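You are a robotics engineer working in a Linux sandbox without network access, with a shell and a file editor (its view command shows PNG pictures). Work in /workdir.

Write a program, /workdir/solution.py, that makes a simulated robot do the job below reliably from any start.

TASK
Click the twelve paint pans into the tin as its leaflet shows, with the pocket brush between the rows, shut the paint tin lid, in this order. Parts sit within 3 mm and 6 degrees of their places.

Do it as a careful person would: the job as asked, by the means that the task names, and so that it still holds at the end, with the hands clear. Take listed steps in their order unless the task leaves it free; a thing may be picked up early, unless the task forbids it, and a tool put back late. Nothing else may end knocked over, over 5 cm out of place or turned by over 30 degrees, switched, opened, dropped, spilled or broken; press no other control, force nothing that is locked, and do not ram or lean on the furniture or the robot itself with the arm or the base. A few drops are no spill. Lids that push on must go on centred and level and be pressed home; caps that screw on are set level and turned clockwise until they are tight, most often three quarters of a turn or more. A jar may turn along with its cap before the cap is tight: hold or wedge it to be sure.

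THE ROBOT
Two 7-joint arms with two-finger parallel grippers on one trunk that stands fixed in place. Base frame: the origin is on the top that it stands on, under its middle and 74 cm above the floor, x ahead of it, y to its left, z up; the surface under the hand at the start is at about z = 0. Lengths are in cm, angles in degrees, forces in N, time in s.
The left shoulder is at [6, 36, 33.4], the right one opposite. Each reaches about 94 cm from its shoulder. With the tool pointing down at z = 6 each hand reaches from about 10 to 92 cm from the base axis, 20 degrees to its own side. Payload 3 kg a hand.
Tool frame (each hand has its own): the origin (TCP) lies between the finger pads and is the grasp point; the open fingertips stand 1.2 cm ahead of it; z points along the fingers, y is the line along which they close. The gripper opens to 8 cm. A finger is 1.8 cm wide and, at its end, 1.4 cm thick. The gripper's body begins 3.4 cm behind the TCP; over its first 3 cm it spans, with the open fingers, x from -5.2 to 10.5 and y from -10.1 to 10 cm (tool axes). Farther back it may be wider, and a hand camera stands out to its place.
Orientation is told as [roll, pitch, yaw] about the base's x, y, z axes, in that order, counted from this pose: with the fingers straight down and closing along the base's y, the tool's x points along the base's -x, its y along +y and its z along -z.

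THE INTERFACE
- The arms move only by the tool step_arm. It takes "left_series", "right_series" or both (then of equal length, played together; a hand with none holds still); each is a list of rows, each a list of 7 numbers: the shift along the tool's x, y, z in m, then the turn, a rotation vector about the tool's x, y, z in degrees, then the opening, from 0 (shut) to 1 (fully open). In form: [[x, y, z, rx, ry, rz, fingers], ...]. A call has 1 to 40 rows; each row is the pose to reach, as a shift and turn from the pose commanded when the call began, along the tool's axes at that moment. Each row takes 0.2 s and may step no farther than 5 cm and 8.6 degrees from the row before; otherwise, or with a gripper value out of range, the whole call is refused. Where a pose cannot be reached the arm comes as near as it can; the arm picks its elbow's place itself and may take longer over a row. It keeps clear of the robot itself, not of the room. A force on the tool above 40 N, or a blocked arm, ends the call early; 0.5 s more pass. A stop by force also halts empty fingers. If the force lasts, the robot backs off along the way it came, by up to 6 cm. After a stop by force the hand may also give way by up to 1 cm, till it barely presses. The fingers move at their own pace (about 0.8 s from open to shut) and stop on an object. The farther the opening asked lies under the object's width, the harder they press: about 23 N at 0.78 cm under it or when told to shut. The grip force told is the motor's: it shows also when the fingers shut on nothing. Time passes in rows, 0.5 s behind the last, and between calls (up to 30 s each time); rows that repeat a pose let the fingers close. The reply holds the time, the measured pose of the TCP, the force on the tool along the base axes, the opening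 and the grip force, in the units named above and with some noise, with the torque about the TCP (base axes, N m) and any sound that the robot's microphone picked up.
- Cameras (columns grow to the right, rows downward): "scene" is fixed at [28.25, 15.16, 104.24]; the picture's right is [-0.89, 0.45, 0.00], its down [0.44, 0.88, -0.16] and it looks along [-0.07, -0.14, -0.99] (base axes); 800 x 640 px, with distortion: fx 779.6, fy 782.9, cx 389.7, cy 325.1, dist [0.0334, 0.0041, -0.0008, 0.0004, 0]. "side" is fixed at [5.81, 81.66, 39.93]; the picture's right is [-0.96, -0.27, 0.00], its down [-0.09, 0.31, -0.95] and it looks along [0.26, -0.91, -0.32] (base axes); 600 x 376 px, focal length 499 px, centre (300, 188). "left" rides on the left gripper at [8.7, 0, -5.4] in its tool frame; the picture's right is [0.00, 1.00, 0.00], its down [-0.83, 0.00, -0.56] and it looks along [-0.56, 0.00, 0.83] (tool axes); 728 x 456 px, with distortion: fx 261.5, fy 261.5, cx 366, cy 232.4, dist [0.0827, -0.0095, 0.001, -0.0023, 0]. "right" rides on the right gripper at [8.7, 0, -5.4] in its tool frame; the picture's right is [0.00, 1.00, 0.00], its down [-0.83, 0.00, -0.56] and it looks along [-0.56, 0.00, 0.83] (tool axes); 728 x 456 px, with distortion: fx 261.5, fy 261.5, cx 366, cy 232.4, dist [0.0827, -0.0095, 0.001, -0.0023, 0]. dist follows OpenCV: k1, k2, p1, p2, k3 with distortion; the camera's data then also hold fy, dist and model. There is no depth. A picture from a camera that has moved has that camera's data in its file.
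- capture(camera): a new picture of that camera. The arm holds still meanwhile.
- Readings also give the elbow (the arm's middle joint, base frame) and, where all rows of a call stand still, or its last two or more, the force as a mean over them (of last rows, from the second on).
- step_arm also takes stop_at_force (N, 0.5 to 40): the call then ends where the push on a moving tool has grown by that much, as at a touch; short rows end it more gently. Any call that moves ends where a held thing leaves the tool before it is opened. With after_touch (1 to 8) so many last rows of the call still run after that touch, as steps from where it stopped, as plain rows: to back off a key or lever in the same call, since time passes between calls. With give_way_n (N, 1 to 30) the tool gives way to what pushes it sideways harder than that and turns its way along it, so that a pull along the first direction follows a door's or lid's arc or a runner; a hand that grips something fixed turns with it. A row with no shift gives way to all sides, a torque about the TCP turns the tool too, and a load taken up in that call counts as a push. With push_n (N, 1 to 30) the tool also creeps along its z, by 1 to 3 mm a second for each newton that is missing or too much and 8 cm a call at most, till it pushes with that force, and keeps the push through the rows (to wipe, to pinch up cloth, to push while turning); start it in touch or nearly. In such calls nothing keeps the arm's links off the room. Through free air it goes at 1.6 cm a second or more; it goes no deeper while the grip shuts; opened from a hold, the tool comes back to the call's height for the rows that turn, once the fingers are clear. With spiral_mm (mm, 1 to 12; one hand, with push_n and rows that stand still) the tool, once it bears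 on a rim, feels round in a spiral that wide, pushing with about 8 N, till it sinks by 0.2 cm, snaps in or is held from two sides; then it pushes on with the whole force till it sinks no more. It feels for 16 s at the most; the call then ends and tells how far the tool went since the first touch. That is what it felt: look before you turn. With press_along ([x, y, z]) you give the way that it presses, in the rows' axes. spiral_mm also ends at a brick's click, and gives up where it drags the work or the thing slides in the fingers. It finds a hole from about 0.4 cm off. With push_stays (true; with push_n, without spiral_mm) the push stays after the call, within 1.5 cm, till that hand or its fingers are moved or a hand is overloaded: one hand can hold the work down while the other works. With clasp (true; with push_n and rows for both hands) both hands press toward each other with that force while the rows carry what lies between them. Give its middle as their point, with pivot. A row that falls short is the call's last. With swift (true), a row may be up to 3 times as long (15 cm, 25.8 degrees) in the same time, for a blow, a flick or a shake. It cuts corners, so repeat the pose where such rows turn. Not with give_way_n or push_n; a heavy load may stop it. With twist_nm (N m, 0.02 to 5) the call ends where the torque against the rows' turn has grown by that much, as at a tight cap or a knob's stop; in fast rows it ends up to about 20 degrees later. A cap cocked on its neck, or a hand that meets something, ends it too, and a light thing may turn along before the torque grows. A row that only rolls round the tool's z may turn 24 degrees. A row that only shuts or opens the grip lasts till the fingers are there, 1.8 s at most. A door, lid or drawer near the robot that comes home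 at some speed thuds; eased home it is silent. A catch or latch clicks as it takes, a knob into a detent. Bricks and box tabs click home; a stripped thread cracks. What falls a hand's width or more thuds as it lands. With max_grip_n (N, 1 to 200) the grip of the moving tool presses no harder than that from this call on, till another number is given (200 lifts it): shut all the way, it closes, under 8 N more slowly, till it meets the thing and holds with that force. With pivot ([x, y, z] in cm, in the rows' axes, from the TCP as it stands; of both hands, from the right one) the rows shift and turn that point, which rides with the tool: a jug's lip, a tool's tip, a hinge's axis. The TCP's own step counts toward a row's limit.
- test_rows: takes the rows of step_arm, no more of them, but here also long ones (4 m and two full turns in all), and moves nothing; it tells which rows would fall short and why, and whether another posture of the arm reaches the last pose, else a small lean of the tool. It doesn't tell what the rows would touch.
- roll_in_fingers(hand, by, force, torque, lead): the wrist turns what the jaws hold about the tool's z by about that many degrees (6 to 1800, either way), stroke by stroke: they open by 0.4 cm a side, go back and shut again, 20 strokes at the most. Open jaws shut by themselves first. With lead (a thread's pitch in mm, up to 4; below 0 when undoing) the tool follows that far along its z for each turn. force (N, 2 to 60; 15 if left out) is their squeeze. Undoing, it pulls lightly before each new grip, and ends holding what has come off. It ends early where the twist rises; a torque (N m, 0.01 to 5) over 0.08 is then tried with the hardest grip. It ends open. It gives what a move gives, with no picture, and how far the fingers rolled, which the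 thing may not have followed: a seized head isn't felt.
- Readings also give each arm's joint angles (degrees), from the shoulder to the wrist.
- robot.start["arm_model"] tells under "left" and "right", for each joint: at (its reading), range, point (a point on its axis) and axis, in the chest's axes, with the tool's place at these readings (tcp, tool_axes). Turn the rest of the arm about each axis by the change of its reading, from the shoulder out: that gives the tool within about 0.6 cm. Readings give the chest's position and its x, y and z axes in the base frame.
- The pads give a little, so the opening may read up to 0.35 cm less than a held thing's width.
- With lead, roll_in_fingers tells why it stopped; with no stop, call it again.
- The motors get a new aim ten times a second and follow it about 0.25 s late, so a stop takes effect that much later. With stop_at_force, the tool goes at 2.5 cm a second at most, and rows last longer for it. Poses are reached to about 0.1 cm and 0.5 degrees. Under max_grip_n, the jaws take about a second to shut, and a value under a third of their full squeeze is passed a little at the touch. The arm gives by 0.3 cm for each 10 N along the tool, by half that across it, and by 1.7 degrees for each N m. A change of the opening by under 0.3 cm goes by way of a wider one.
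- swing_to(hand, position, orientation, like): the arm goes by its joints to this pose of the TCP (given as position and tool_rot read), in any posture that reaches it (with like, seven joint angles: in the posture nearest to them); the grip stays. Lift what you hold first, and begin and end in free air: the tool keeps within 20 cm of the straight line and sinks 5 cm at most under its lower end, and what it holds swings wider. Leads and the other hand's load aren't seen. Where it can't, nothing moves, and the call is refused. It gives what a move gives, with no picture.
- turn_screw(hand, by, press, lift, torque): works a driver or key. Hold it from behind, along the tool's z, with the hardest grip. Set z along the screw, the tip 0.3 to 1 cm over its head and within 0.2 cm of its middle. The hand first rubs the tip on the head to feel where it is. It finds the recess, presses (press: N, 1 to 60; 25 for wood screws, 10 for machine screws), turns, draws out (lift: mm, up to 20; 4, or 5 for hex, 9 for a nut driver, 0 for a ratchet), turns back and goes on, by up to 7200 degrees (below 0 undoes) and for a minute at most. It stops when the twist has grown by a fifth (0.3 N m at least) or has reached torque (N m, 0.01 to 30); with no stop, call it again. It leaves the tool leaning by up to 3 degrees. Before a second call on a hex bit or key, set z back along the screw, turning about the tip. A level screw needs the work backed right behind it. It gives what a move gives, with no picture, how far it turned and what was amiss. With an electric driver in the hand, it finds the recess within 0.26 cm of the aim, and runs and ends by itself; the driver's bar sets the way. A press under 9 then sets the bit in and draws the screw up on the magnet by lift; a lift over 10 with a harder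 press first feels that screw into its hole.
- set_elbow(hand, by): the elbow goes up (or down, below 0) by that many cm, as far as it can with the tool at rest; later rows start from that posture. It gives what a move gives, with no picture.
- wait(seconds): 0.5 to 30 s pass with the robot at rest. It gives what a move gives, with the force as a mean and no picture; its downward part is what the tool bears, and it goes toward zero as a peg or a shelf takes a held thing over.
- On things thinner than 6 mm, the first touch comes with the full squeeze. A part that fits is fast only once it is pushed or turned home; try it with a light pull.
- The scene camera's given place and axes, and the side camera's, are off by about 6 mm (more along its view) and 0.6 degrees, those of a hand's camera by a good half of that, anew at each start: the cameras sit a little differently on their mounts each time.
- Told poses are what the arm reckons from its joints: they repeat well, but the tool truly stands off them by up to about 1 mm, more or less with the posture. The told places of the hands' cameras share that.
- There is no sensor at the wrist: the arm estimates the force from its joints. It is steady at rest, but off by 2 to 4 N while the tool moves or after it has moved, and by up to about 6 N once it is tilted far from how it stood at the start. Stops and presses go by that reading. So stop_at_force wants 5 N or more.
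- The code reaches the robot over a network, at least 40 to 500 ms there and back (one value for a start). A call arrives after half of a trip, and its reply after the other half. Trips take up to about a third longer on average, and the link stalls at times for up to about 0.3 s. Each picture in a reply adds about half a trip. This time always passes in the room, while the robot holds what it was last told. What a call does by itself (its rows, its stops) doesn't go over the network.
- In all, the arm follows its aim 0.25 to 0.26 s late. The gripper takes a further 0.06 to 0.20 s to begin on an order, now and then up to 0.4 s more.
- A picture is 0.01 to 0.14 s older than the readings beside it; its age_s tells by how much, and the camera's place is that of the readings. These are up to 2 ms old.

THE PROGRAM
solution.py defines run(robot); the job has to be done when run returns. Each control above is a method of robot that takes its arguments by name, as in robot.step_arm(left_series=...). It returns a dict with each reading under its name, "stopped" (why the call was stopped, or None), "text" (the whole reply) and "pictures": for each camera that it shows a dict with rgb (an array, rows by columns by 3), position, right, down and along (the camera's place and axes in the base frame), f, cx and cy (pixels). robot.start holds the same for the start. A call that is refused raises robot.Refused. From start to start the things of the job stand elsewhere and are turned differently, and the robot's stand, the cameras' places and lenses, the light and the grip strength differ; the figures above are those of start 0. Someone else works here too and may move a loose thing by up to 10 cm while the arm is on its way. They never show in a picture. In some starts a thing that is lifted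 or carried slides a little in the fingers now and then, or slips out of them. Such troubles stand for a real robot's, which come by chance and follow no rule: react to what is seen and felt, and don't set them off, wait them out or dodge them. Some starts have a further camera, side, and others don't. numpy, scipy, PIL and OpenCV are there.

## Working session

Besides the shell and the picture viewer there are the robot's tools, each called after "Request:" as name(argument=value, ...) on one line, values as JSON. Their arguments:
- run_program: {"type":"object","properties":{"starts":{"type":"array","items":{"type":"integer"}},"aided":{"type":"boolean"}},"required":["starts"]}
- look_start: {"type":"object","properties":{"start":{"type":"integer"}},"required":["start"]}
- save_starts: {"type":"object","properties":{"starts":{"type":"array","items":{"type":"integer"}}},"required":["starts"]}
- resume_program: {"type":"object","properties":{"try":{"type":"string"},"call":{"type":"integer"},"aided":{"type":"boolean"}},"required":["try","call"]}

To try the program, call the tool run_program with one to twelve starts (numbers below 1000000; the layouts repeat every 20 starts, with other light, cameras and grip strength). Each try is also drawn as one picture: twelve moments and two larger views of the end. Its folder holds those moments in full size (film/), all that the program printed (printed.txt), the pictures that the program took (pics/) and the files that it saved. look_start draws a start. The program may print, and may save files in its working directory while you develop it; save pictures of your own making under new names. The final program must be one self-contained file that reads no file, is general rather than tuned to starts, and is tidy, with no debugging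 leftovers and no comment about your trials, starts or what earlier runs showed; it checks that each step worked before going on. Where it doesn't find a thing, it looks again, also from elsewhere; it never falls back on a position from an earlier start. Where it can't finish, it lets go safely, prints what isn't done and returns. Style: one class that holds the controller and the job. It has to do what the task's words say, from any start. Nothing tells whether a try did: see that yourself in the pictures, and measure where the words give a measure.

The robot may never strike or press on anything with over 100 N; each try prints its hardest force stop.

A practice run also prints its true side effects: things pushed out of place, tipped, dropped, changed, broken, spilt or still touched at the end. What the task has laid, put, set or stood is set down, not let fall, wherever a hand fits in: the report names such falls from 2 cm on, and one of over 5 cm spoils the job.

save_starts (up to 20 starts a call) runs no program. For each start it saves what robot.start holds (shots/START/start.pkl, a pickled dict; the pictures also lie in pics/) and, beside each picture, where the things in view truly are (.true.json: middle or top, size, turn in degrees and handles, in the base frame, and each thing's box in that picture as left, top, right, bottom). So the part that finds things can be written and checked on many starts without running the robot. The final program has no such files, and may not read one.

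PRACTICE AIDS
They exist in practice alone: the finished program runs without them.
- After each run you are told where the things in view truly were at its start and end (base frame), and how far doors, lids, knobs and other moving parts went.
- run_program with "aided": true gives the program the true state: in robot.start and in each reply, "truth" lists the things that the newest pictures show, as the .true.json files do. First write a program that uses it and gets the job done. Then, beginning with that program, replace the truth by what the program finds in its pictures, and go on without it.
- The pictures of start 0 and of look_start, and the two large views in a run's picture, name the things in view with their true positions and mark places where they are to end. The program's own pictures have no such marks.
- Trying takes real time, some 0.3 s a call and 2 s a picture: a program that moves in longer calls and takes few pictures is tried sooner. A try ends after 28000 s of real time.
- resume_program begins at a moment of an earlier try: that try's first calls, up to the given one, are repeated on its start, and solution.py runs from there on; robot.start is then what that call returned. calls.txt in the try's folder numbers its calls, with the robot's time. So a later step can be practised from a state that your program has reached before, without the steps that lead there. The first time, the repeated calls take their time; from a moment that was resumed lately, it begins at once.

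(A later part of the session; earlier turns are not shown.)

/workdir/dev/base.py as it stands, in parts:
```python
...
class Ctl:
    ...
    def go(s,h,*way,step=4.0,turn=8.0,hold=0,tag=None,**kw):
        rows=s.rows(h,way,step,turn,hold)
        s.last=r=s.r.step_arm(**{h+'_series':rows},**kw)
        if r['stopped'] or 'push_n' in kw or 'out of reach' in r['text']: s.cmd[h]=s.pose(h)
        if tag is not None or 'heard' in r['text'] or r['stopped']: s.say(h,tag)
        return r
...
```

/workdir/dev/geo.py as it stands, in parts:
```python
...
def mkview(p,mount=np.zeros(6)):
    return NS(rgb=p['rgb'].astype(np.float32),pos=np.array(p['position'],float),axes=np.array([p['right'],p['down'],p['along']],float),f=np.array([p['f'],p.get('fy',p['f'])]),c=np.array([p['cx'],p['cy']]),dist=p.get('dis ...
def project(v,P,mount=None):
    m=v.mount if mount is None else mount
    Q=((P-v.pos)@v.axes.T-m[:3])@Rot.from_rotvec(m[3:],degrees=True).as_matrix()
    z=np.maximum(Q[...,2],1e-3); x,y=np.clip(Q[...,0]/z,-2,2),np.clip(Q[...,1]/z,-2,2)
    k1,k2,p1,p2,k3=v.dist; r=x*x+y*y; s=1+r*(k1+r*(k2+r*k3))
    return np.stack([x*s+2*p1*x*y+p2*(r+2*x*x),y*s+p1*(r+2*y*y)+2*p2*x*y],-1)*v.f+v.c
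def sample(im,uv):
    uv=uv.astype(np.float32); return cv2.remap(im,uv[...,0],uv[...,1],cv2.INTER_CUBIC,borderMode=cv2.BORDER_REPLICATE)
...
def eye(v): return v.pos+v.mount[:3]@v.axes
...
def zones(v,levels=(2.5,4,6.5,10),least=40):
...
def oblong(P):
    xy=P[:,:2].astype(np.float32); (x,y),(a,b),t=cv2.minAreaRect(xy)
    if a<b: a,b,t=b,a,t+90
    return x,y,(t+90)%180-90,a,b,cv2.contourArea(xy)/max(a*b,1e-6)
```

```bash
cd /workdir; cat > dev/t4.py <<'E'
import sys,json,glob; sys.path.insert(0,'dev')
from geo import *
M=pickle.load(open('/tmp/mounts2.pkl','rb'))
S=pickle.load(open('runs/014_start3/shots.pkl','rb'))
d={(p['cam'],p['tag']):p for p in S}
T={t['name']:t for p in S for t in p['truth']}
print([k for k in T]); L=[t for k,t in T.items() if 'leaf' in k]; print(L)
v=mkview(d['left','leaf'],M[3,'left']); v2=mkview(d['right','leaf'],M[3,'right'])
out=[]
for c,col,lv in zones(v,levels=(6.5,),least=400):
    if len(c)<400: out.append((c.mean(0).round(),col,cv2.contourArea(c)))
for o in out: print(o)
def R(v,c,z,hx,hy,s):
    u,w=np.meshgrid(np.arange(int(2*hy*s)),np.arange(int(2*hx*s)))
    P=np.stack([c[0]+hx-w/s,c[1]+hy-u/s,z+0*u],-1)
    return np.clip(sample(v.rgb,project(v,P)),0,255)[:,:,::-1].astype(np.uint8)
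a=R(mkview(d['left','surv'],M[3,'left']),(35.5,-23.5),1.3,1.5,7,100)
S0=pickle.load(open('runs/013_start0/shots.pkl','rb'))
b=R(mkview(S0[5]),(25.5,1.5),1.7,1.5,7,100)
im=np.vstack([a,b])
for k in range(15): cv2.line(im,(k*100,0),(k*100,15),(0,255,0))
cv2.imwrite('/tmp/v/a.png',im)
E
python dev/t4.py
```

```text
['pocket brush', 'yellow paint pan', 'orange paint pan', 'red paint pan', 'pink paint pan', 'purple paint pan', 'blue paint pan', 'teal paint pan', 'green paint pan', 'beige paint pan', 'brown paint pan', 'grey paint pan', 'black paint pan', 'paint tin lid', 'paint tin leaflet', 'paint tin drawing board', 'paint tin']
[{'name': 'paint tin leaflet', 'centre': [57.7, -2.9, 13.3], 'size': [42.0, 19.3, 26.5], 'yaw': -91.0, 'tilt': 0, 'foot_top_z': [0.0, 26.5]}]
(array([310.,   9.]), array([193. , 163.5, 128. ], dtype=float32), 3805.5)
(array([420.,  10.]), array([221., 201., 182.], dtype=float32), 1259.0)
(array([476.,   9.]), array([221., 200., 181.], dtype=float32), 598.0)
(array([247., 152.]), array([47., 43., 42.], dtype=float32), 2654.0)
(array([296., 152.]), array([124., 120., 120.], dtype=float32), 2793.5)
(array([345., 153.]), array([103.,  53.,  36.], dtype=float32), 2478.5)
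(array([488., 153.]), array([ 38., 128., 121.], dtype=float32), 2464.0)
(array([392., 153.]), array([200., 153.,  90.], dtype=float32), 2425.5)
(array([440., 153.]), array([ 66., 125.,  40.], dtype=float32), 2420.0)
(array([303., 197.]), array([127.,  44.,  41.], dtype=float32), 1180.0)
(array([253., 237.]), array([ 53.,  73., 164.], dtype=float32), 2088.5)
(array([300., 237.]), array([111.,  59., 138.], dtype=float32), 2076.0)
(array([346., 237.]), array([235., 103., 150.], dtype=float32), 1970.0)
(array([391., 237.]), array([206.,  48.,  43.], dtype=float32), 1892.5)
(array([436., 237.]), array([233., 112.,  36.], dtype=float32), 1922.0)
(array([481., 237.]), array([227., 190.,  23.], dtype=float32), 1936.0)
(array([292., 297.]), array([227., 222., 218.], dtype=float32), 1955.5)
(array([443., 296.]), array([220., 215., 213.], dtype=float32), 1752.0)
(array([486., 328.]), array([55., 48., 43.], dtype=float32), 1641.5)
(array([232., 330.]), array([54., 46., 39.], dtype=float32), 1814.0)
(array([496., 357.]), array([115., 107., 101.], dtype=float32), 786.0)
(array([220., 360.]), array([112., 105.,  99.], dtype=float32), 820.5)
(array([572., 442.]), array([140., 126., 113.], dtype=float32), 1449.5)
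(array([140., 444.]), array([144., 132., 118.], dtype=float32), 1321.0)
```

View /tmp/v/a.png

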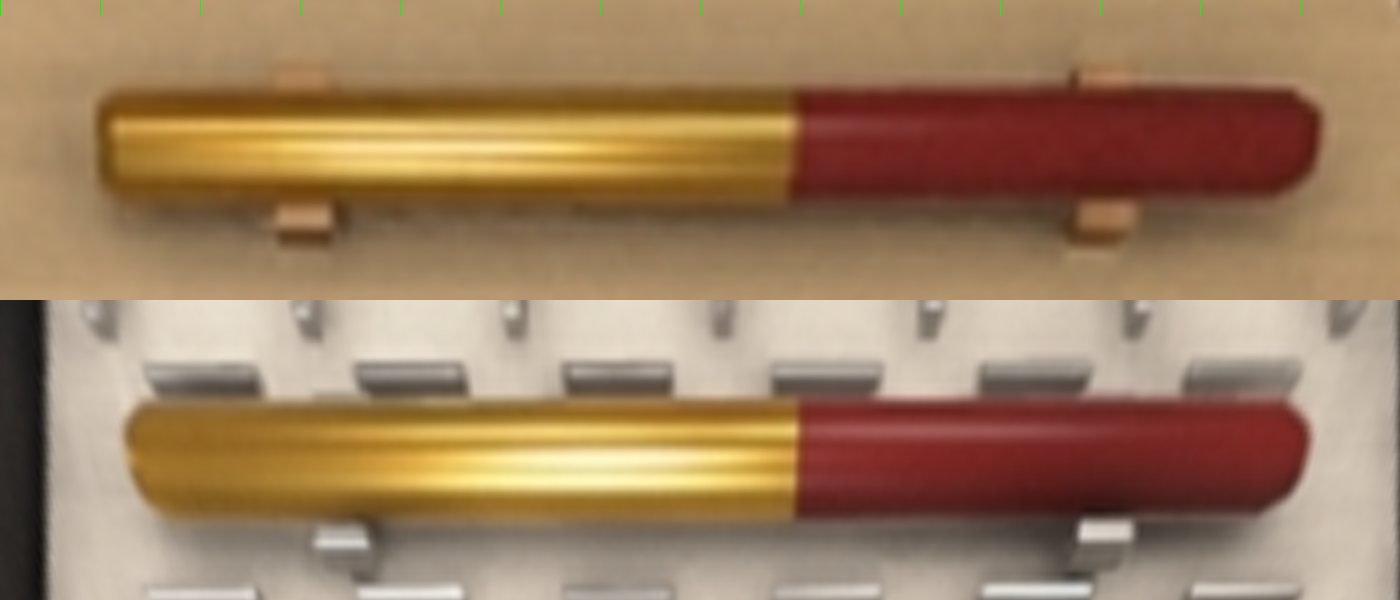

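```bash
cd /workdir; cat > dev/t5.py <<'E'
import sys,json,glob; sys.path.insert(0,'dev')
from geo import *
np.set_printoptions(precision=2,suppress=True,linewidth=190)
M=pickle.load(open('/tmp/mounts2.pkl','rb'))
for s in (3,9):
    S=pickle.load(open(f'runs/014_start{s}/shots.pkl','rb'))
    d={(p['cam'],p['tag']):p for p in S}
    L=[t for p in S for t in p['truth'] if 'leaf' in t['name']][0]
    v=mkview(d['left','leaf'],M[s,'left'])
    R=Rot.from_euler('z',L['yaw']+90,degrees=True).as_matrix(); up=R@np.array([19.3,0,26.5])/np.hypot(19.3,26.5); side=R@[0,1,0]; n=np.cross(side,up); c=np.array(L['centre'])
    def on(uv):
        K=np.array([[v.f[0],0,v.c[0]],[0,v.f[1],v.c[1]],[0,0,1]])
        xy=cv2.undistortPointsIter(np.asarray(uv,float).reshape(-1,1,2),K,v.dist,None,None,(3,30,1e-4))[:,0]
        rays=np.c_[xy,np.ones(len(xy))]@Rot.from_rotvec(v.mount[3:],degrees=True).as_matrix().T@v.axes
        P=eye(v)+rays*(((c-eye(v))@n)/(rays@n))[:,None]-c
        return np.c_[P@up,P@side]
    print(L)
    for ct,col,lv in zones(v,levels=(6.5,),least=700):
        q=on(ct); o=oblong(q)
        if 3<o[4]<6 and o[5]>.9: print(np.array(o),col)
    if s==3: print(on([[157,57],[577,61],[541,333],[191,331]]))
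E
python dev/t5.py
```

```text
{'name': 'paint tin leaflet', 'centre': [57.7, -2.9, 13.3], 'size': [42.0, 19.3, 26.5], 'yaw': -91.0, 'tilt': 0, 'foot_top_z': [0.0, 26.5]}
[ -7.05 -13.81  -1.87   6.88   4.72   0.95] [47. 43. 42.]
[-7.08 -8.33 -0.97  7.11  5.02  0.95] [124. 120. 120.]
[-7.17 -2.86  0.44  6.77  4.75  0.97] [103.  53.  36.]
[-7.2  13.73  2.82  6.88  4.68  0.94] [ 38. 128. 121.]
[-7.18  2.68  0.92  6.72  4.7   0.98] [200. 153.  90.]
[-7.21  8.2   1.84  6.81  4.7   0.95] [ 66. 125.  40.]
[  3.   -14.19  -1.9    7.26   4.72   0.94] [ 53.  73. 164.]
[ 2.99 -8.53 -0.5   7.25  4.87  0.95] [111.  59. 138.]
[ 2.92 -2.87  0.48  7.13  4.69  0.98] [235. 103. 150.]
[2.94 2.87 0.29 7.02 4.72 0.96] [206.  48.  43.]
[2.9  8.56 2.4  7.16 4.71 0.95] [233. 112.  36.]
[ 2.86 14.29  2.93  7.15  4.68  0.94] [227. 190.  23.]
[[-15.77 -21.15]
 [-16.14  21.17]
 [ 16.31  23.84]
 [ 15.85 -23.28]]
{'name': 'paint tin leaflet', 'centre': [57.3, -2.2, 13.3], 'size': [42.0, 19.3, 26.5], 'yaw': -91.0, 'tilt': 0, 'foot_top_z': [0.0, 26.5]}
[ -7.12 -13.97  -2.78   6.97   4.69   0.94] [51. 45. 42.]
[-7.1  -8.46 -1.78  7.19  5.05  0.94] [131. 124. 121.]
[-7.13 -2.96 -0.37  6.9   4.77  0.95] [110.  55.  37.]
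[-7.19  2.52  0.74  6.75  4.71  0.96] [206. 155.  87.]
[-7.16  8.06  1.06  6.83  4.66  0.96] [ 69. 128.  39.]
[-7.14 13.6   1.78  6.8   4.62  0.93] [ 42. 137. 124.]
[  2.95 -14.56  -2.98   7.22   4.74   0.94] [ 56.  74. 160.]
[ 3.01 -8.86 -2.09  7.41  4.86  0.94] [114.  59. 133.]
[ 2.98 -3.16 -1.41  7.23  4.78  0.96] [244. 108. 150.]
[2.91 2.5  0.57 7.02 4.65 0.97] [219.  50.  43.]
[2.99 8.26 1.53 7.12 4.68 0.95] [250. 125.  46.]
[ 2.94 14.    1.28  7.09  4.74  0.95] [249. 213.  43.]
```

```bash
cd /workdir; cat > dev/main.py <<'E'
"""Click twelve paint pans into their tin as its leaflet shows, add the brush, shut the lid.

Lengths are in cm and angles in degrees. A pose is [x, y, z, roll, pitch, yaw]. A thing's pose is
that of its middle, with its x along its length. The tin's pose lies under its middle at z = 0,
with its x toward the hinge. In a hand's pose z points from the fingers to the wrist, and the
camera sits on the side of -x. One hand works at a time while the other is parked.
"""
from itertools import islice, product
from types import SimpleNamespace

import cv2
import numpy as np
from scipy.optimize import linear_sum_assignment
from scipy.spatial.transform import Rotation

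# The robot.
SIDES = {"left": 1, "right": -1}
SHOULDER = np.array([6.0, 36.0, 33.4])
POSE_TO_TOOL = np.diag([-1.0, 1.0, -1.0])
FINGERTIP = 1.2        # how far the fingers reach past the TCP
TRAVEL_Z = 14.0        # an empty hand passes over the open lid at this height

# The paint set.
BOARD_Z, FLOOR_Z, SEATED_Z, RIM_Z, SHUT_LID_Z = 0.8, 1.24, 2.3, 1.9, 2.86
BOARD_X, BOARD_Y = (-10.5, 19.5), 40.0
TIN_HALF = (5.7, 7.6)
ROW_X, SLOT_PITCH = 2.8, 2.22
HINGE_X, LID_OPEN, LID_TAB = 5.8, 125.0, (12.3, 0.7)
PAN_HALF, BRUSH_HALF = np.array([1.5, 0.95, 0.55]), np.array([6.0, 0.5, 0.5])
HANDLE_X = (-6.0, -1.0)   # the brush's red handle; its x points to the gold cap
BRUSH = "brush"
PAINTS = {                # red, green and blue as parts of the board's own colour
    "yellow": (1.20, 1.22, 0.42), "orange": (1.20, 0.72, 0.42), "red": (1.01, 0.35, 0.41),
    "pink": (1.20, 0.64, 1.21), "purple": (0.59, 0.43, 1.10), "blue": (0.37, 0.51, 1.31),
    "teal": (0.32, 0.89, 1.11), "green": (0.44, 0.86, 0.48), "beige": (1.10, 1.04, 0.85),
    "brown": (0.60, 0.41, 0.42), "grey": (0.69, 0.80, 1.07), "black": (0.32, 0.35, 0.44),
}
BOARD_OVER_PAPER = np.array([0.88, 0.76, 0.60])


# ---------------------------------------------------------------------------------- geometry

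def matrix(pose):
    return Rotation.from_euler("xyz", pose[3:], degrees=True).as_matrix()


def place(pose, points):
    """Points given in a pose's frame, in the base frame."""
    return np.asarray(points, float) @ matrix(pose).T + pose[:3]


def local(pose, points):
    """Points given in the base frame, in a pose's frame."""
    return (points - pose[:3]) @ matrix(pose)


def at_height(pose, z):
    return np.r_[pose[:2], z, pose[3:]]


def wrapped(angle, period=360):
    return (angle + period / 2) % period - period / 2


def along(start, way, step, swing):
    """Poses from start through those of way, at most step cm and swing degrees apart."""
    poses = []
    for end in way:
        change = np.abs(end - start)
        count = np.ceil(max(np.linalg.norm(change[:3]) / step, change[3:].sum() / swing, 1))
        poses += list(np.linspace(start, end, int(count) + 1)[1:])
        start = end
    return poses


def grid(xs, ys, zs):
    return np.array(list(product(xs, ys, zs)), float)


def spaced(half, step):
    return np.linspace(-half, half, int(2 * half / step) + 2)


def border(half_x, half_y, step, trim):
    """Points on a level rectangle's sides, short of its corners, and their outward normals."""
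    ends = grid((-half_x, half_x), spaced(half_y - trim, step), [0])
    sides = grid(spaced(half_x - trim, step), (-half_y, half_y), [0])
    normals = np.vstack([np.sign(ends) * [1, 0, 0], np.sign(sides) * [0, 1, 0]])
    return np.vstack([ends, sides]), normals


def half_size(name):
    return BRUSH_HALF if name == BRUSH else PAN_HALF


def strain(hand, pose):
    """About how far a pose lies outside the space where that arm moves with its elbow up."""
    side, up = SIDES[hand], matrix(pose)[:, 2]
    wrist = pose[:3] + 20.7 * up
    arm = wrist - SHOULDER * [1, side, 1]
    outward = arm - up * (arm @ up)
    stretch = np.linalg.norm(arm - 8.8 * outward / np.linalg.norm(outward))
    twist = side * (np.degrees(np.arctan2(arm[1], arm[0])) - pose[5])
    past_trunk = -side * wrist[1] - 1.15 * wrist[0]
    excess = (23.3 - stretch, stretch - 68, past_trunk, (twist - 190) / 10, (-95 - twist) / 10)
    return sum(max(0.0, amount) for amount in excess)


# ------------------------------------------------------------------------------------ vision
# An outline is a solid's edge: for each sample some candidate points, of which the camera sees
# the outermost, and a level normal that points away from the solid.

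def tin_outline():
    points, out = border(*TIN_HALF, 0.3, 1.2)
    up = np.array([0, 0, 1.0])
    low = np.vstack([points - 0.29 * out + FLOOR_Z * up, points + BOARD_Z * up])
    high = np.vstack([points - 0.115 * out, points]) + RIM_Z * up
    return np.stack([low, high]), np.vstack([-out, out])


def paint_outline():
    points, out = border(1.4, 0.85, 0.2, 0.2)
    return np.stack([points + [0, 0, 0.49], points + [0, 0, 0.55]]), out


def handle_outline():
    tip, neck = HANDLE_X
    arc = np.radians(np.linspace(-80, 80, 17))
    ring = np.c_[0 * arc, np.sin(arc), np.cos(arc)]
    flanks = grid(np.linspace(tip + 0.8, neck - 0.3, 12), (-1, 1), [0])
    sides = flanks * [1, 0, 0] + 0.5 * (ring[:, None, [0, 2, 1]] * (flanks * [0, 1, 0] + [0, 0, 1]))
    cuff = np.broadcast_to(0.5 * ring[6:11] + [neck, 0, 0], (len(arc), 5, 3))
    end = grid([tip], (-0.1, 0, 0.1), [0]) + 0.3 * ring[:, None, [0, 0, 1]]
    normals = np.vstack([flanks * [0, 1, 0], [[1, 0, 0]] * 5, [[-1, 0, 0]] * 3])
    return np.concatenate([sides, cuff, end], axis=1), normals


TIN_OUTLINE, PAINT_OUTLINE, HANDLE_OUTLINE = tin_outline(), paint_outline(), handle_outline()


def camera(view, mount=None):
    """The camera's true place and axes: the told ones, corrected by how it sits on its mount."""
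    mount = view.mount if mount is None else mount
    return view.position + mount[:3] @ view.axes, matrix(mount).T @ view.axes


def project(view, points, mount=None):
    eye, axes = camera(view, mount)
    seen = (points - eye) @ axes.T
    x, y = (np.clip(seen[..., k] / np.maximum(seen[..., 2], 0.1), -2, 2) for k in (0, 1))
    k1, k2, p1, p2, k3 = view.distortion
    r = x * x + y * y
    scale = 1 + r * (k1 + r * (k2 + r * k3))
    bent = np.stack([x * scale + 2 * p1 * x * y + p2 * (r + 2 * x * x),
                     y * scale + 2 * p2 * x * y + p1 * (r + 2 * y * y)], axis=-1)
    return bent @ view.lens[:2, :2] + view.lens[:2, 2]


def land(view, pixels, z):
    """Where the rays through these pixels meet the level z."""
    flat = cv2.undistortPointsIter(pixels.reshape(-1, 1, 2).astype(float), view.lens,
                                   view.distortion, None, None, (3, 30, 1e-4))[:, 0]
    eye, axes = camera(view)
    rays = np.c_[flat, np.ones(len(flat))] @ axes
    return eye + rays * (z - eye[2]) / np.minimum(rays[:, 2:], -1e-3)


def sample(image, pixels):
    pixels = np.atleast_2d(pixels.astype(np.float32).T).T
    return cv2.remap(image, pixels[..., 0], pixels[..., 1], cv2.INTER_CUBIC,
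                     borderMode=cv2.BORDER_REPLICATE)


def visible(view, pixels):
    columns, rows = np.clip(np.rint(pixels), 0, np.array(view.hidden.shape[::-1]) - 1).T.astype(int)
    return view.hidden[rows, columns] == 0


def hide(view, corners):
    """Mark what the body with these corners covers in the picture."""
    hull = cv2.convexHull(np.rint(project(view, corners)).astype(np.int32))
    cv2.fillConvexPoly(view.hidden, hull, 1)


def contours(mask):
    return cv2.findContours(mask.astype(np.uint8), cv2.RETR_LIST, cv2.CHAIN_APPROX_NONE)[0]


def even_patches(view, least):
    """The contour and colour of each patch of one colour, at ever laxer bounds on evenness."""
    smooth = cv2.GaussianBlur(view.rgb, (0, 0), 0.8)
    slope = np.sqrt((cv2.Sobel(smooth, -1, 1, 0) ** 2 + cv2.Sobel(smooth, -1, 0, 1) ** 2).sum(2)) / 8
    disc = cv2.getStructuringElement(cv2.MORPH_ELLIPSE, (5, 5))
    for bound in (2.5, 4, 6.5, 10):
        even = ((slope < bound) & (view.hidden == 0)).astype(np.uint8)
        count, labels, boxes, _ = cv2.connectedComponentsWithStats(even, connectivity=4)
        for label in range(1, count):
            x, y, width, height, area = boxes[label]
            if least <= area <= 15000:
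                patch = labels[y:y + height, x:x + width] == label
                grown = cv2.dilate(np.pad(patch, 3).astype(np.uint8), disc)
                colour = np.median(view.rgb[y:y + height, x:x + width][patch], axis=0)
                yield max(contours(grown), key=len)[:, 0] + [x - 3, y - 3], colour


def oblong(points):
    """The least rectangle round points: middle, heading, length, width, and how full it is."""
    flat = points[:, :2].astype(np.float32)
    middle, (length, width), heading = cv2.minAreaRect(flat)
    if length < width:
        length, width, heading = width, length, heading + 90
    fill = cv2.contourArea(flat) / max(length * width, 1e-6)
    return np.array(middle), wrapped(heading, 180), length, width, fill


def paint_misfit(colour):
    """How unlike each paint a colour is, given as parts of the board's, with some shade allowed."""
    paints = np.array(list(PAINTS.values()))
    shade = np.clip(paints @ colour / (paints ** 2).sum(1), 0.8, 1.15)[:, None]
    return np.linalg.norm(colour / shade - paints, axis=1) + 0.3 * np.abs(shade[:, 0] - 1)


def trace(view, outline, colour, pose, mount, reach):
    """Seek, within reach pixels of an outline, where the picture turns away from a colour."""
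    candidates, normals = outline
    pixels = project(view, place(pose, candidates), mount)
    lengthwise = project(view, place(pose, candidates[0] + 0.02 * np.cross([0, 0, 1], normals)), mount)
    outside = project(view, place(pose, candidates[0] + 0.02 * normals), mount)
    tangent = lengthwise - pixels[0]
    tangent /= np.linalg.norm(tangent, axis=1, keepdims=True) + 1e-9
    normal = tangent[:, ::-1] * [1, -1]
    normal *= np.sign(((outside - pixels[0]) * normal).sum(1, keepdims=True))
    chosen = (pixels * normal).sum(2).argmax(0), np.arange(len(normals))
    pixels = pixels[chosen]

    steps = np.arange(-reach - 1, reach + 1.1, 0.25)
    lines = pixels[:, None] + steps[:, None] * normal[:, None]
    profile = sum(sample(view.rgb, lines + k * tangent[:, None]) for k in (-1, 0, 1)) / 3
    unlike = np.linalg.norm(profile - colour, axis=2)
    rise = unlike[:, 4:] - unlike[:, :-4]
    best = (rise[:, 2:-2] * (1 - 0.3 * (steps[4:-4] / reach) ** 2)).argmax(1) + 2
    before, peak, after = (rise[chosen[1], best + k] for k in (-2, 0, 2))
    between = np.clip((before - after) / (2 * np.minimum(before - 2 * peak + after, -1e-6)), -1, 1)
    found = pixels + (steps[best + 2] + between / 2)[:, None] * normal
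    seen = visible(view, pixels) & visible(view, found)
    keep = seen & (peak > 5)
    return candidates[chosen][keep], found[keep], normal[keep], seen.sum()


def fit(views, outline, colour, pose, slack, reaches, mount_slack=0.0):
    """Move an outline from a pose till it lies on the edges in the views.

    slack tells how far each number of the pose may be off, 0 holding it. The result has the pose,
    the camera's mount, and the share of the visible outline that lies on an edge.
    """
    prior = np.r_[pose, views[0].mount, 0.35]    # last: pixels by which blur shrinks a dark solid
    slack = np.r_[slack, [mount_slack] * 6, 0.15]
    free = np.flatnonzero(slack)
    guess = prior.copy()
    for reach in reaches:
        edges = [trace(view, outline, colour, guess[:6], guess[6:12], reach) for view in views]

        def misses(trial):
            return np.concatenate([
                ((project(view, place(trial[:6], points), trial[6:12]) - found) * normal).sum(1)
                for view, (points, found, normal, _) in zip(views, edges)]) - trial[12]

        for _ in range(4):
            miss = misses(guess)
            slope = np.array([misses(guess + 1e-3 * np.eye(13)[k]) - miss for k in free]) / 1e-3
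            pull = slope * 2 / (1 + (4 * miss / reach) ** 2)
            guess[free] -= np.linalg.solve(pull @ slope.T + np.diag(slack[free] ** -2.0),
                                           pull @ miss + (guess - prior)[free] / slack[free] ** 2)
    seen = max(sum(edge[3] for edge in edges), 0.35 * len(views) * len(outline[1]))
    agreeing = (np.abs(misses(guess)) < 0.9).sum() / seen
    return SimpleNamespace(pose=guess[:6], mount=guess[6:12], agreeing=agreeing)


class PaintTinJob:
    """The controller and the job. A step that cannot be done raises RuntimeError."""

    def __init__(self, robot):
        self.robot = robot
        self.reading = robot.start
        self.hand = None
        self.aim = {hand: np.r_[robot.start[f"{hand}_position"], robot.start[f"{hand}_tool_rot"]]
                    for hand in SIDES}
        self.opening = {hand: robot.start[f"{hand}_grip_width"] for hand in SIDES}
        self.level = dict.fromkeys(SIDES, 0.0)                # by how much each arm's z reads high
        self.mount = {hand: np.zeros(6) for hand in SIDES}    # how each camera sits on its mount
        self.sounds = []
        self.tin = None
        self.leaflet = np.zeros((0, 3))    # points on the leaflet, to keep clear of
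        self.slots = {}                    # each thing's place, as a pose in the tin's frame
        self.things = {}                   # each thing's pose as last seen
        self.colours = {}                  # each thing's colour as last seen
        self.nudges = {}
        self.held = None
        self.done = set()
        self.lid_shut = False

    # ------------------------------------------------------------------------------ the job

    def run(self):
        try:
            self.get_ready()
            self.fill_tin()
            self.shut_lid()
        except (RuntimeError, self.robot.Refused) as trouble:
            print(f"Stopped: {trouble}")
        try:
            self.set_down()
            self.park()
        except (RuntimeError, self.robot.Refused) as trouble:
            print(f"The hand could not be parked: {trouble}")
        missing = [name for name in [*PAINTS, BRUSH] if name not in self.done]
        if missing:
            print("Not in place:", ", ".join(missing))
        print("The tin is filled and shut." if self.lid_shut else "The lid is not shut.")

    def get_ready(self):
        for hand in SIDES:
            self.hand = hand
            self.park()
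        self.find_tin()
        self.calibrate()
        self.use("left")
        self.calibrate()
        self.read_leaflet()

    def fill_tin(self):
        """Put in the pans, then the brush, going back to whatever a check finds amiss."""
        for names in (list(PAINTS), [*PAINTS, BRUSH]):
            for _ in range(45):
                pending = [name for name in names if name not in self.done]
                if not pending and self.inspect():
                    break
                if pending:
                    self.advance([name for name in pending if name != BRUSH] or pending)
            else:
                raise RuntimeError("too many tries went wrong")

    def advance(self, pending):
        """Bring one of the pending things nearer to its place."""
        self.search(pending)
        for name in pending:
            shift, turn = self.offset(name)
            low = self.things[name][2] + half_size(name)[2] < SEATED_Z + (0.1 if name == BRUSH else 0.6)
            if low and shift < (1.5 if name == BRUSH else 0.7) and turn < 12 \
                    and self.nudges.get(name, 0) < 3:
                return self.nudge(name)
        plan = self.choose(pending)
        self.nudges[plan.name] = 0
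        if self.home_in(plan) and self.take(plan) and self.carry(plan):
            if plan.final:
                self.put_in(plan)
            else:
                self.set_down()

    # ----------------------------------------------------------------------- the controller

    def pose(self):
        """Where the working hand is, its yaw counted on past half a turn like the commanded one."""
        pose = np.r_[self.reading[f"{self.hand}_position"], self.reading[f"{self.hand}_tool_rot"]]
        pose[2] -= self.level[self.hand]
        pose[5] = self.aim[self.hand][5] + wrapped(pose[5] - self.aim[self.hand][5])
        return pose

    def width(self):
        return self.reading[f"{self.hand}_grip_width"]

    def series(self, poses, openings):
        """The rows that lead through poses, as the argument of step_arm or test_rows."""
        start = self.aim[self.hand]
        axes = matrix(start) @ POSE_TO_TOOL
        rows = [[*(pose[:3] - start[:3]) @ axes / 100,
                 *Rotation.from_matrix(axes.T @ matrix(pose) @ POSE_TO_TOOL).as_rotvec(degrees=True),
                 min(opening / 8, 1)] for pose, opening in zip(poses, openings)]
        return {f"{self.hand}_series": np.array(rows).tolist()}

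    def reaches(self, *way):
        poses = along(self.aim[self.hand], way, 40, 60)
        reply = self.robot.test_rows(**self.series(poses, [self.opening[self.hand]] * len(poses)))
        return "every row is in reach" in reply["text"]

    def play(self, poses, openings, **options):
        """Run a row for each pose, and tell whether the hand got through them."""
        for first in range(0, len(poses), 20):
            rows = slice(first, first + 20)
            self.reading = self.robot.step_arm(**self.series(poses[rows], openings[rows]), **options)
            self.aim[self.hand], self.opening[self.hand] = poses[rows][-1], openings[rows][-1]
            self.sounds += [line for line in self.reading["text"].splitlines() if "heard" in line]
            cut_short = self.reading["stopped"] or "out of reach" in self.reading["text"]
            if cut_short or "push_n" in options:
                self.aim[self.hand] = self.pose()
            if cut_short:
                return False
        return True

    def move(self, *way, opening=None, step=4.0, **options):
        poses = along(self.aim[self.hand], way, step, 8)
        opening = self.opening[self.hand] if opening is None else opening
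        return self.play(poses, [opening] * len(poses), **options)

    def set_fingers(self, opening):
        self.move(self.aim[self.hand], self.aim[self.hand], opening=opening)

    def rise(self, by):
        return self.move(at_height(self.aim[self.hand], self.aim[self.hand][2] + by))

    def touch(self, z, force, step=0.15):
        """Go straight down, to z at most, and tell whether something was met on the way."""
        return not self.move(at_height(self.aim[self.hand], z), step=step, stop_at_force=force)

    def way_to(self, pose):
        """An empty hand's way to a pose, over everything on the board."""
        here = self.aim[self.hand]
        if np.abs(pose - here)[[0, 1, 3, 4, 5]].max() < 1:
            return [pose]
        return [at_height(here, max(here[2], TRAVEL_Z)), at_height(pose, max(pose[2], TRAVEL_Z)), pose]

    def travel(self, pose, opening=None):
        """Take the empty hand to a pose if the arm reaches it, and tell whether it got there."""
        way = self.way_to(pose)
        return self.reaches(*way) and self.move(*way, pose, opening=opening)

    def visit(self, pose, opening=None):
        """Bring a hand to a pose: the one for which it is easier, else the other."""
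        for hand in sorted(SIDES, key=lambda hand: (strain(hand, pose), hand != self.hand)):
            self.use(hand)
            if self.travel(pose, opening):
                return True
        return False

    def park(self):
        """Take the working hand out to its own side, with the elbow up."""
        side, here = SIDES[self.hand], self.aim[self.hand]
        self.move(at_height(here, np.clip(here[2], TRAVEL_Z, 28)))
        ahead = np.array([44, here[1], 26, 0, 0, 0.0])
        aside = np.array([44, 54 * side, 26, 0, 0, 20.0 * side])
        for _ in range(3):
            if self.move(ahead, aside, opening=8):
                self.reading = self.robot.set_elbow(hand=self.hand, by=20)
                self.aim[self.hand] = self.pose()
                return
            self.reading = self.robot.set_elbow(hand=self.hand, by=20)
            self.aim[self.hand] = self.pose()
        raise RuntimeError(f"the {self.hand} arm does not get out of the way")

    def use(self, hand):
        if hand != self.hand:
            self.park()
            self.hand = hand

    def look(self, mask_fingers=True):
        """A view through the working hand's camera."""
        picture = self.robot.capture(camera=self.hand)["pictures"][self.hand]
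        view = SimpleNamespace(
            rgb=picture["rgb"].astype(np.float32),
            hidden=np.pad(np.zeros(np.subtract(picture["rgb"].shape[:2], 6), np.uint8), 3,
                          constant_values=1),
            position=np.subtract(picture["position"], [0, 0, self.level[self.hand]]),
            axes=np.array([picture["right"], picture["down"], picture["along"]], float),
            lens=np.array([[picture["f"], 0, picture["cx"]],
                           [0, picture.get("fy", picture["f"]), picture["cy"]], [0, 0, 1]], float),
            distortion=np.array(picture.get("dist", np.zeros(5)), float),
            mount=self.mount[self.hand])
        if mask_fingers:
            self.hide_fingers(view)
        return view

    def hide_fingers(self, view):
        gap = self.width() / 2
        finger = np.vstack([grid((-1.1, 1.1), (gap - 0.1, gap + 1.7), [-FINGERTIP - 0.1]),
                            grid((-2.0, 2.0), (gap - 0.1, gap + 3.6), [3.4])])
        for side in (1, -1):
            hide(view, place(self.pose(), finger * [1, side, 1]))

    # ------------------------------------------------------------------------------- seeing

    def by_tin(self, x, y, z, roll=0.0, pitch=0.0, yaw=0.0):
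        """A pose given in the tin's frame."""
        return np.r_[place(self.tin, [x, y, z]), roll, pitch, yaw + self.tin[5]]

    def goal(self, name):
        return self.by_tin(*self.slots[name])

    def offset(self, name):
        """How far a thing is shifted and turned from its place."""
        off = self.things[name] - self.goal(name)
        return np.linalg.norm(off[:2]), abs(wrapped(off[5], 360 if name == BRUSH else 180))

    def support(self, point):
        """The height of the board or table under a point, or None over the tin."""
        x, y, _ = local(self.tin, np.r_[point[:2], 0])
        if abs(x) < TIN_HALF[0] + 0.3 and abs(y) < TIN_HALF[1] + 0.3:
            return None
        return BOARD_Z if BOARD_X[0] < x < BOARD_X[1] and abs(y) < BOARD_Y else 0.0

    def find_tin(self):
        """Look about for a pale oblong of the tin's size inside a dark wall."""
        for x, y in product((36, 50), (-5, -25, 15)):
            if not self.visit(np.array([x, y, 25, 0, 20, 0.0]), opening=8):
                continue
            view = self.look()
            for bound in range(60, 220, 20):
                for contour in contours(cv2.GaussianBlur(view.rgb[..., 2], (0, 0), 1) > bound):
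                    if len(contour) < 150:
                        continue
                    middle, heading, length, width, fill = oblong(land(view, contour, FLOOR_Z))
                    if abs(length - 14.6) < 1.3 and abs(width - 10.8) < 1.3 and fill > 0.85:
                        pose = np.r_[middle, 0, 0, 0, wrapped(heading + 90, 180)]
                        tin = fit([view], TIN_OUTLINE, 0, pose, [1, 1, 0.5, 0, 0, 5], (6, 3, 2))
                        if tin.agreeing > 0.6:
                            self.tin = at_height(tin.pose, 0)
                            return
        raise RuntimeError("the tin was not found")

    def calibrate(self):
        """Feel the height of the tin's rim, then find from views of the tin how the camera sits."""
        side = SIDES[self.hand]
        x, y = 1.0, -side * (TIN_HALF[1] - 0.1)
        rim = RIM_Z + FINGERTIP
        if not self.travel(self.by_tin(x, y, rim + 1), opening=0) or not self.touch(rim - 1, 6):
            raise RuntimeError("the tin's rim was not felt")
        error = self.pose()[2] - rim
        self.level[self.hand] += error
        self.aim[self.hand] = self.aim[self.hand] - [0, 0, error, 0, 0, 0]
        self.rise(2)

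        views, tin = [], None
        for pose in (self.by_tin(6, 0, 17, pitch=20), self.by_tin(2, -3 * side, 9),
                     self.by_tin(-1, -3 * side, 10, yaw=-180 * side)):
            if self.travel(pose, opening=8):
                views.append(self.look())
                tin = fit(views, TIN_OUTLINE, 0, self.tin, [0.5, 0.5, 0, 0, 0, 1], (12, 7, 4, 2), 0.35)
                self.tin = tin.pose
                for view in views:
                    view.mount = self.mount[self.hand] = tin.mount
        if len(views) < 2 or tin.agreeing < 0.6:
            raise RuntimeError(f"the {self.hand} camera does not agree with the tin's shape")

    def refit_tin(self, view):
        """Measure the tin anew: it has play in its blocks, and the arm's error shifts with its pose."""
        covered = SimpleNamespace(**{**vars(view), "hidden": view.hidden.copy()})
        for name, pose in self.things.items():
            hide(covered, place(pose, grid(*((-half, half) for half in half_size(name) + 0.15))))
        tin = fit([covered], TIN_OUTLINE, 0, self.tin, [0.3, 0.3, 0.05, 0, 0, 1], (7, 4, 2))
        if tin.agreeing > 0.55:
            self.tin = at_height(tin.pose, 0)
        return tin.agreeing > 0.55

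    def read_leaflet(self):
        """Learn each thing's place from the leaflet that stands behind the tin, lid side up."""
        for x, y, pitch in ((10, 0, -35), (13, 8, -40), (13, -8, -40), (8, 0, -45)):
            if self.visit(self.by_tin(x, y, 26, pitch=pitch), opening=8) \
                    and self.read_patches(self.look()):
                return
        raise RuntimeError("the leaflet could not be read")

    def read_patches(self, view):
        paper = np.percentile(view.rgb[view.hidden == 0], 95, axis=0)
        middles, misfits = [], []
        for contour, colour in even_patches(view, 300):
            middle, _, length, width, fill = oblong(contour)
            if fill > 0.8 and length < 2.2 * width and colour.min() < 0.75 * paper.min() \
                    and all(np.linalg.norm(middle - other) > 10 for other in middles):
                middles.append(middle)
                misfits.append(paint_misfit(colour / paper / BOARD_OVER_PAPER))
        if len(middles) < len(PAINTS):
            return False
        patches = np.array(middles)[linear_sum_assignment(np.array(misfits).T)[1]]

        # The camera is upside down: the row by the lid is the lower one, and +y is to the right.
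        by_height = np.argsort(-patches[:, 1])
        order = np.concatenate([row[np.argsort(-patches[row, 0])] for row in np.split(by_height, 2)])
        cells = grid((1, -1), np.arange(2.5, -3, -1), [0])
        printed = cells * [4.9, 5.5, 0]
        _, turn, shift = cv2.solvePnP(printed, patches[order], view.lens, view.distortion)
        expected = cv2.projectPoints(printed, turn, shift, view.lens, view.distortion)[0][:, 0]
        if np.abs(expected - patches[order]).max() > 6:
            return False
        eye, axes = camera(view)
        sheet = grid(np.arange(-14, 20), spaced(22, 1.5), [0])
        self.leaflet = (sheet @ cv2.Rodrigues(turn)[0].T + shift.T) @ axes + eye

        for index, (row, column, _) in zip(order, cells):
            self.slots[list(PAINTS)[index]] = (ROW_X * row, SLOT_PITCH * column, SEATED_Z - PAN_HALF[2])
        drawn = cv2.projectPoints(grid([0], (-10.5, 10.5), [0]), turn, shift, view.lens, view.distortion)
        right_end, left_end = sample(cv2.blur(view.rgb, (7, 5)), drawn[0])[:, 0, 1]
        self.slots[BRUSH] = (0, 0, FLOOR_Z + BRUSH_HALF[2], 0, 0, 90 if left_end > right_end else -90)
        return True

    def board_colour(self, view, near):
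        """The board's colour in a view, taken from round about a point."""
        spots = grid(np.arange(BOARD_X[0] + 1, BOARD_X[1], 1.5), spaced(BOARD_Y - 1, 1.5), [BOARD_Z])
        spots = place(self.tin, spots[(np.abs(spots[:, 1]) > 9) | (spots[:, 0] < -7)])
        spots = spots[visible(view, project(view, spots))]
        if len(spots) == 0:
            return np.median(view.rgb, axis=(0, 1))
        nearest = spots[np.argsort(np.linalg.norm(spots - near, axis=1))[:90]]
        return np.median(sample(view.rgb, project(view, nearest)[None])[0], axis=0)

    def measure(self, name, views, pose, colour):
        """Fit a thing in one or more views: lying flat if it seems to, else at any height and tilt."""
        outline = HANDLE_OUTLINE if name == BRUSH else PAINT_OUTLINE
        roll = 0 if name == BRUSH else 5
        loose = fit(views, outline, colour, pose, [0.6, 0.6, 0.5, roll, 5, 10], (6, 3, 2))
        support = self.support(loose.pose)
        if support is not None and abs(loose.pose[2] - half_size(name)[2] - support) < 0.7 / len(views):
            start = np.r_[loose.pose[:2], support + half_size(name)[2], 0, 0, loose.pose[5]]
            flat = fit(views, outline, colour, start, [0.6, 0.6, 0.02, 0, 0, 10], (6, 3, 2))
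            if flat.agreeing > loose.agreeing - 0.15:
                return flat
        return loose

    def footprint(self, view, contour, top):
        """A contour as an oblong, for a thing with its top so high above whatever it lies on."""
        support = self.support(land(view, contour.mean(axis=0), BOARD_Z + top)[0])
        z = top + (FLOOR_Z + 0.1 if support is None else support)
        return (z, *oblong(land(view, contour, z)))

    def scan(self, view):
        """Note the pans and the brush that a view shows from near enough. Returns their poses."""
        found = {}
        for name, pose, colour, score in [*self.pans_in(view), *self.brushes_in(view)]:
            near = np.linalg.norm(pose[:3] - view.position) < 33
            if near and (name not in found or score > found[name][0]):
                found[name] = score, pose, colour
        for name, (_, pose, colour) in found.items():
            if name not in self.done:
                self.things[name], self.colours[name] = pose, colour
        return {name: pose for name, (_, pose, _) in found.items()}

    def pans_in(self, view):
        taken = []
        for contour, colour in even_patches(view, 40):
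            z, middle, heading, length, width, fill = self.footprint(view, contour, 2 * PAN_HALF[2])
            if not (2.1 < length < 3.6 and 1.2 < width < 2.3 and fill > 0.75) \
                    or any(np.linalg.norm(middle - other) < 1 for other in taken):
                continue
            pose = np.r_[middle, z - PAN_HALF[2], 0, 0, heading]
            misfit = paint_misfit(colour / self.board_colour(view, pose[:3]))
            if misfit.min() > 0.35:
                continue
            name = list(PAINTS)[misfit.argmin()]
            pan = self.measure(name, [view], pose, colour)
            edge, out = PAINT_OUTLINE
            rim = sample(view.rgb, project(view, place(pan.pose, edge[0] + 0.07 * out))[None])[0]
            if pan.agreeing > 0.7 and np.mean(rim[:, 2] > colour.min() + 12) > 0.55:
                taken.append(middle)
                yield name, pan.pose, colour, pan.agreeing - misfit.min()

    def brushes_in(self, view):
        red, green, blue = cv2.split(cv2.GaussianBlur(view.rgb, (0, 0), 0.8))
        handle = (green < 0.55 * red) & (green < 1.5 * blue + 8) & (view.hidden == 0)
        for contour in contours(cv2.morphologyEx(handle.astype(np.uint8), cv2.MORPH_CLOSE, np.ones((3, 3)))):
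            z, middle, heading, length, width, _ = self.footprint(view, contour[:, 0], BRUSH_HALF[2])
            if not (4.0 < length < 6.8 and 0.5 < width < 1.9):
                continue
            poses = [np.r_[place(np.r_[middle, z, 0, 0, yaw], [-np.mean(HANDLE_X), 0, 0]), 0, 0, yaw]
                     for yaw in (heading, wrapped(heading + 180))]
            caps = [self.colour_along(view, pose, 0.0, 5.0) for pose in poses]
            pose = poses[int(np.argmin([cap[2] / (cap[0] + 1) for cap in caps]))]
            colour = self.colour_along(view, pose, HANDLE_X[0] + 1, HANDLE_X[1] - 1)
            brush = self.measure(BRUSH, [view], pose, colour)
            if brush.agreeing > 0.6:
                yield BRUSH, brush.pose, colour, brush.agreeing

    @staticmethod
    def colour_along(view, pose, start, end):
        """The colour of the strip from start to end along a thing's middle."""
        strip = place(pose, grid(np.linspace(start, end, 12), (-0.2, 0, 0.2), [0]))
        return np.median(sample(view.rgb, project(view, strip)[None])[0], axis=0)

    def search(self, names):
        """Look over the board, from one place after another, till all these things are found."""
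        stands = [(6, 0, 15), (6, -18, 15), (6, 18, 15), (13, -20, 17), (13, 20, 17), (8, -32, 17),
                  (8, 32, 17), (2, -10, 17), (2, 10, 17), (14, 0, 22), (6, -18, 21), (6, 18, 21)]
        for stand in stands:
            if all(name in self.things for name in names):
                return
            if self.visit(self.by_tin(*stand, pitch=20), opening=8):
                self.scan(self.look())
        missing = [name for name in names if name not in self.things]
        if missing:
            raise RuntimeError(f"not found: {', '.join(missing)}")

    def inspect(self):
        """Look into the tin, and tell whether everything that was put in still sits in its place."""
        wrong = set(self.done)
        for pose in (self.by_tin(5, 0, 13, pitch=15), self.by_tin(6, -3, 16, pitch=20),
                     self.by_tin(6, 3, 11, pitch=20)):
            if wrong and self.visit(pose, opening=8):
                view = self.look()
                self.refit_tin(view)
                for name, seen in self.scan(view).items():
                    self.things[name] = seen
                    shift, turn = self.offset(name)
                    if shift < 0.35 and turn < 5:
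                        wrong.discard(name)
        for name in self.done - wrong:
            self.things[name] = self.goal(name)
        self.done -= wrong
        return not wrong

    # ----------------------------------------------------------------------------- planning

    def obstacles(self, but):
        """Points on the tin and its blocks, the open lid, the leaflet and all things but one."""
        angle = np.radians(LID_OPEN)
        lid = np.array([[np.cos(np.pi - angle), 0, np.sin(angle)], [0, 1, 0],
                        [np.sin(angle), 0, np.cos(angle)]])
        fixed = np.vstack([
            border(*TIN_HALF, 0.4, 0)[0] + [0, 0, RIM_Z],
            border(TIN_HALF[0] + 0.9, TIN_HALF[1] + 0.9, 0.4, 0)[0] + [0, 0, BOARD_Z + 0.5],
            grid(np.linspace(0, LID_TAB[0], 20), spaced(TIN_HALF[1], 1), (0, LID_TAB[1])) @ lid
            + [HINGE_X, 0, RIM_Z]])
        clouds = [place(self.tin, fixed), self.leaflet]
        for name, pose in self.things.items():
            x, y, z = half_size(name)
            if name != but:
                clouds.append(place(pose, grid(spaced(x, 0.4), spaced(y, 0.4), [z])))
        return np.vstack(clouds)

    @staticmethod
    def clear(obstacles, pose, opening, load=None):
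        """Whether the hand, with the box of a load under its fingers, keeps off the obstacles."""
        gap = opening / 2
        boxes = [((-12, -10.5, 3.0), (5.6, 10.5, 14)),
                 ((-2.2, -gap - 3.5, 1.0), (2.2, gap + 3.5, 3.4)),
                 ((-1.05, -gap - 1.6, -FINGERTIP - 0.02), (1.05, gap + 1.6, 1.0))]
        if load is not None:
            boxes.append(((-load[0], -load[1], -load[2]), (load[0], load[1], 0)))
        points = local(pose, obstacles)
        return not any(((points > low) & (points < high)).all(1).any() for low, high in boxes)

    def grips(self, name, pose, final):
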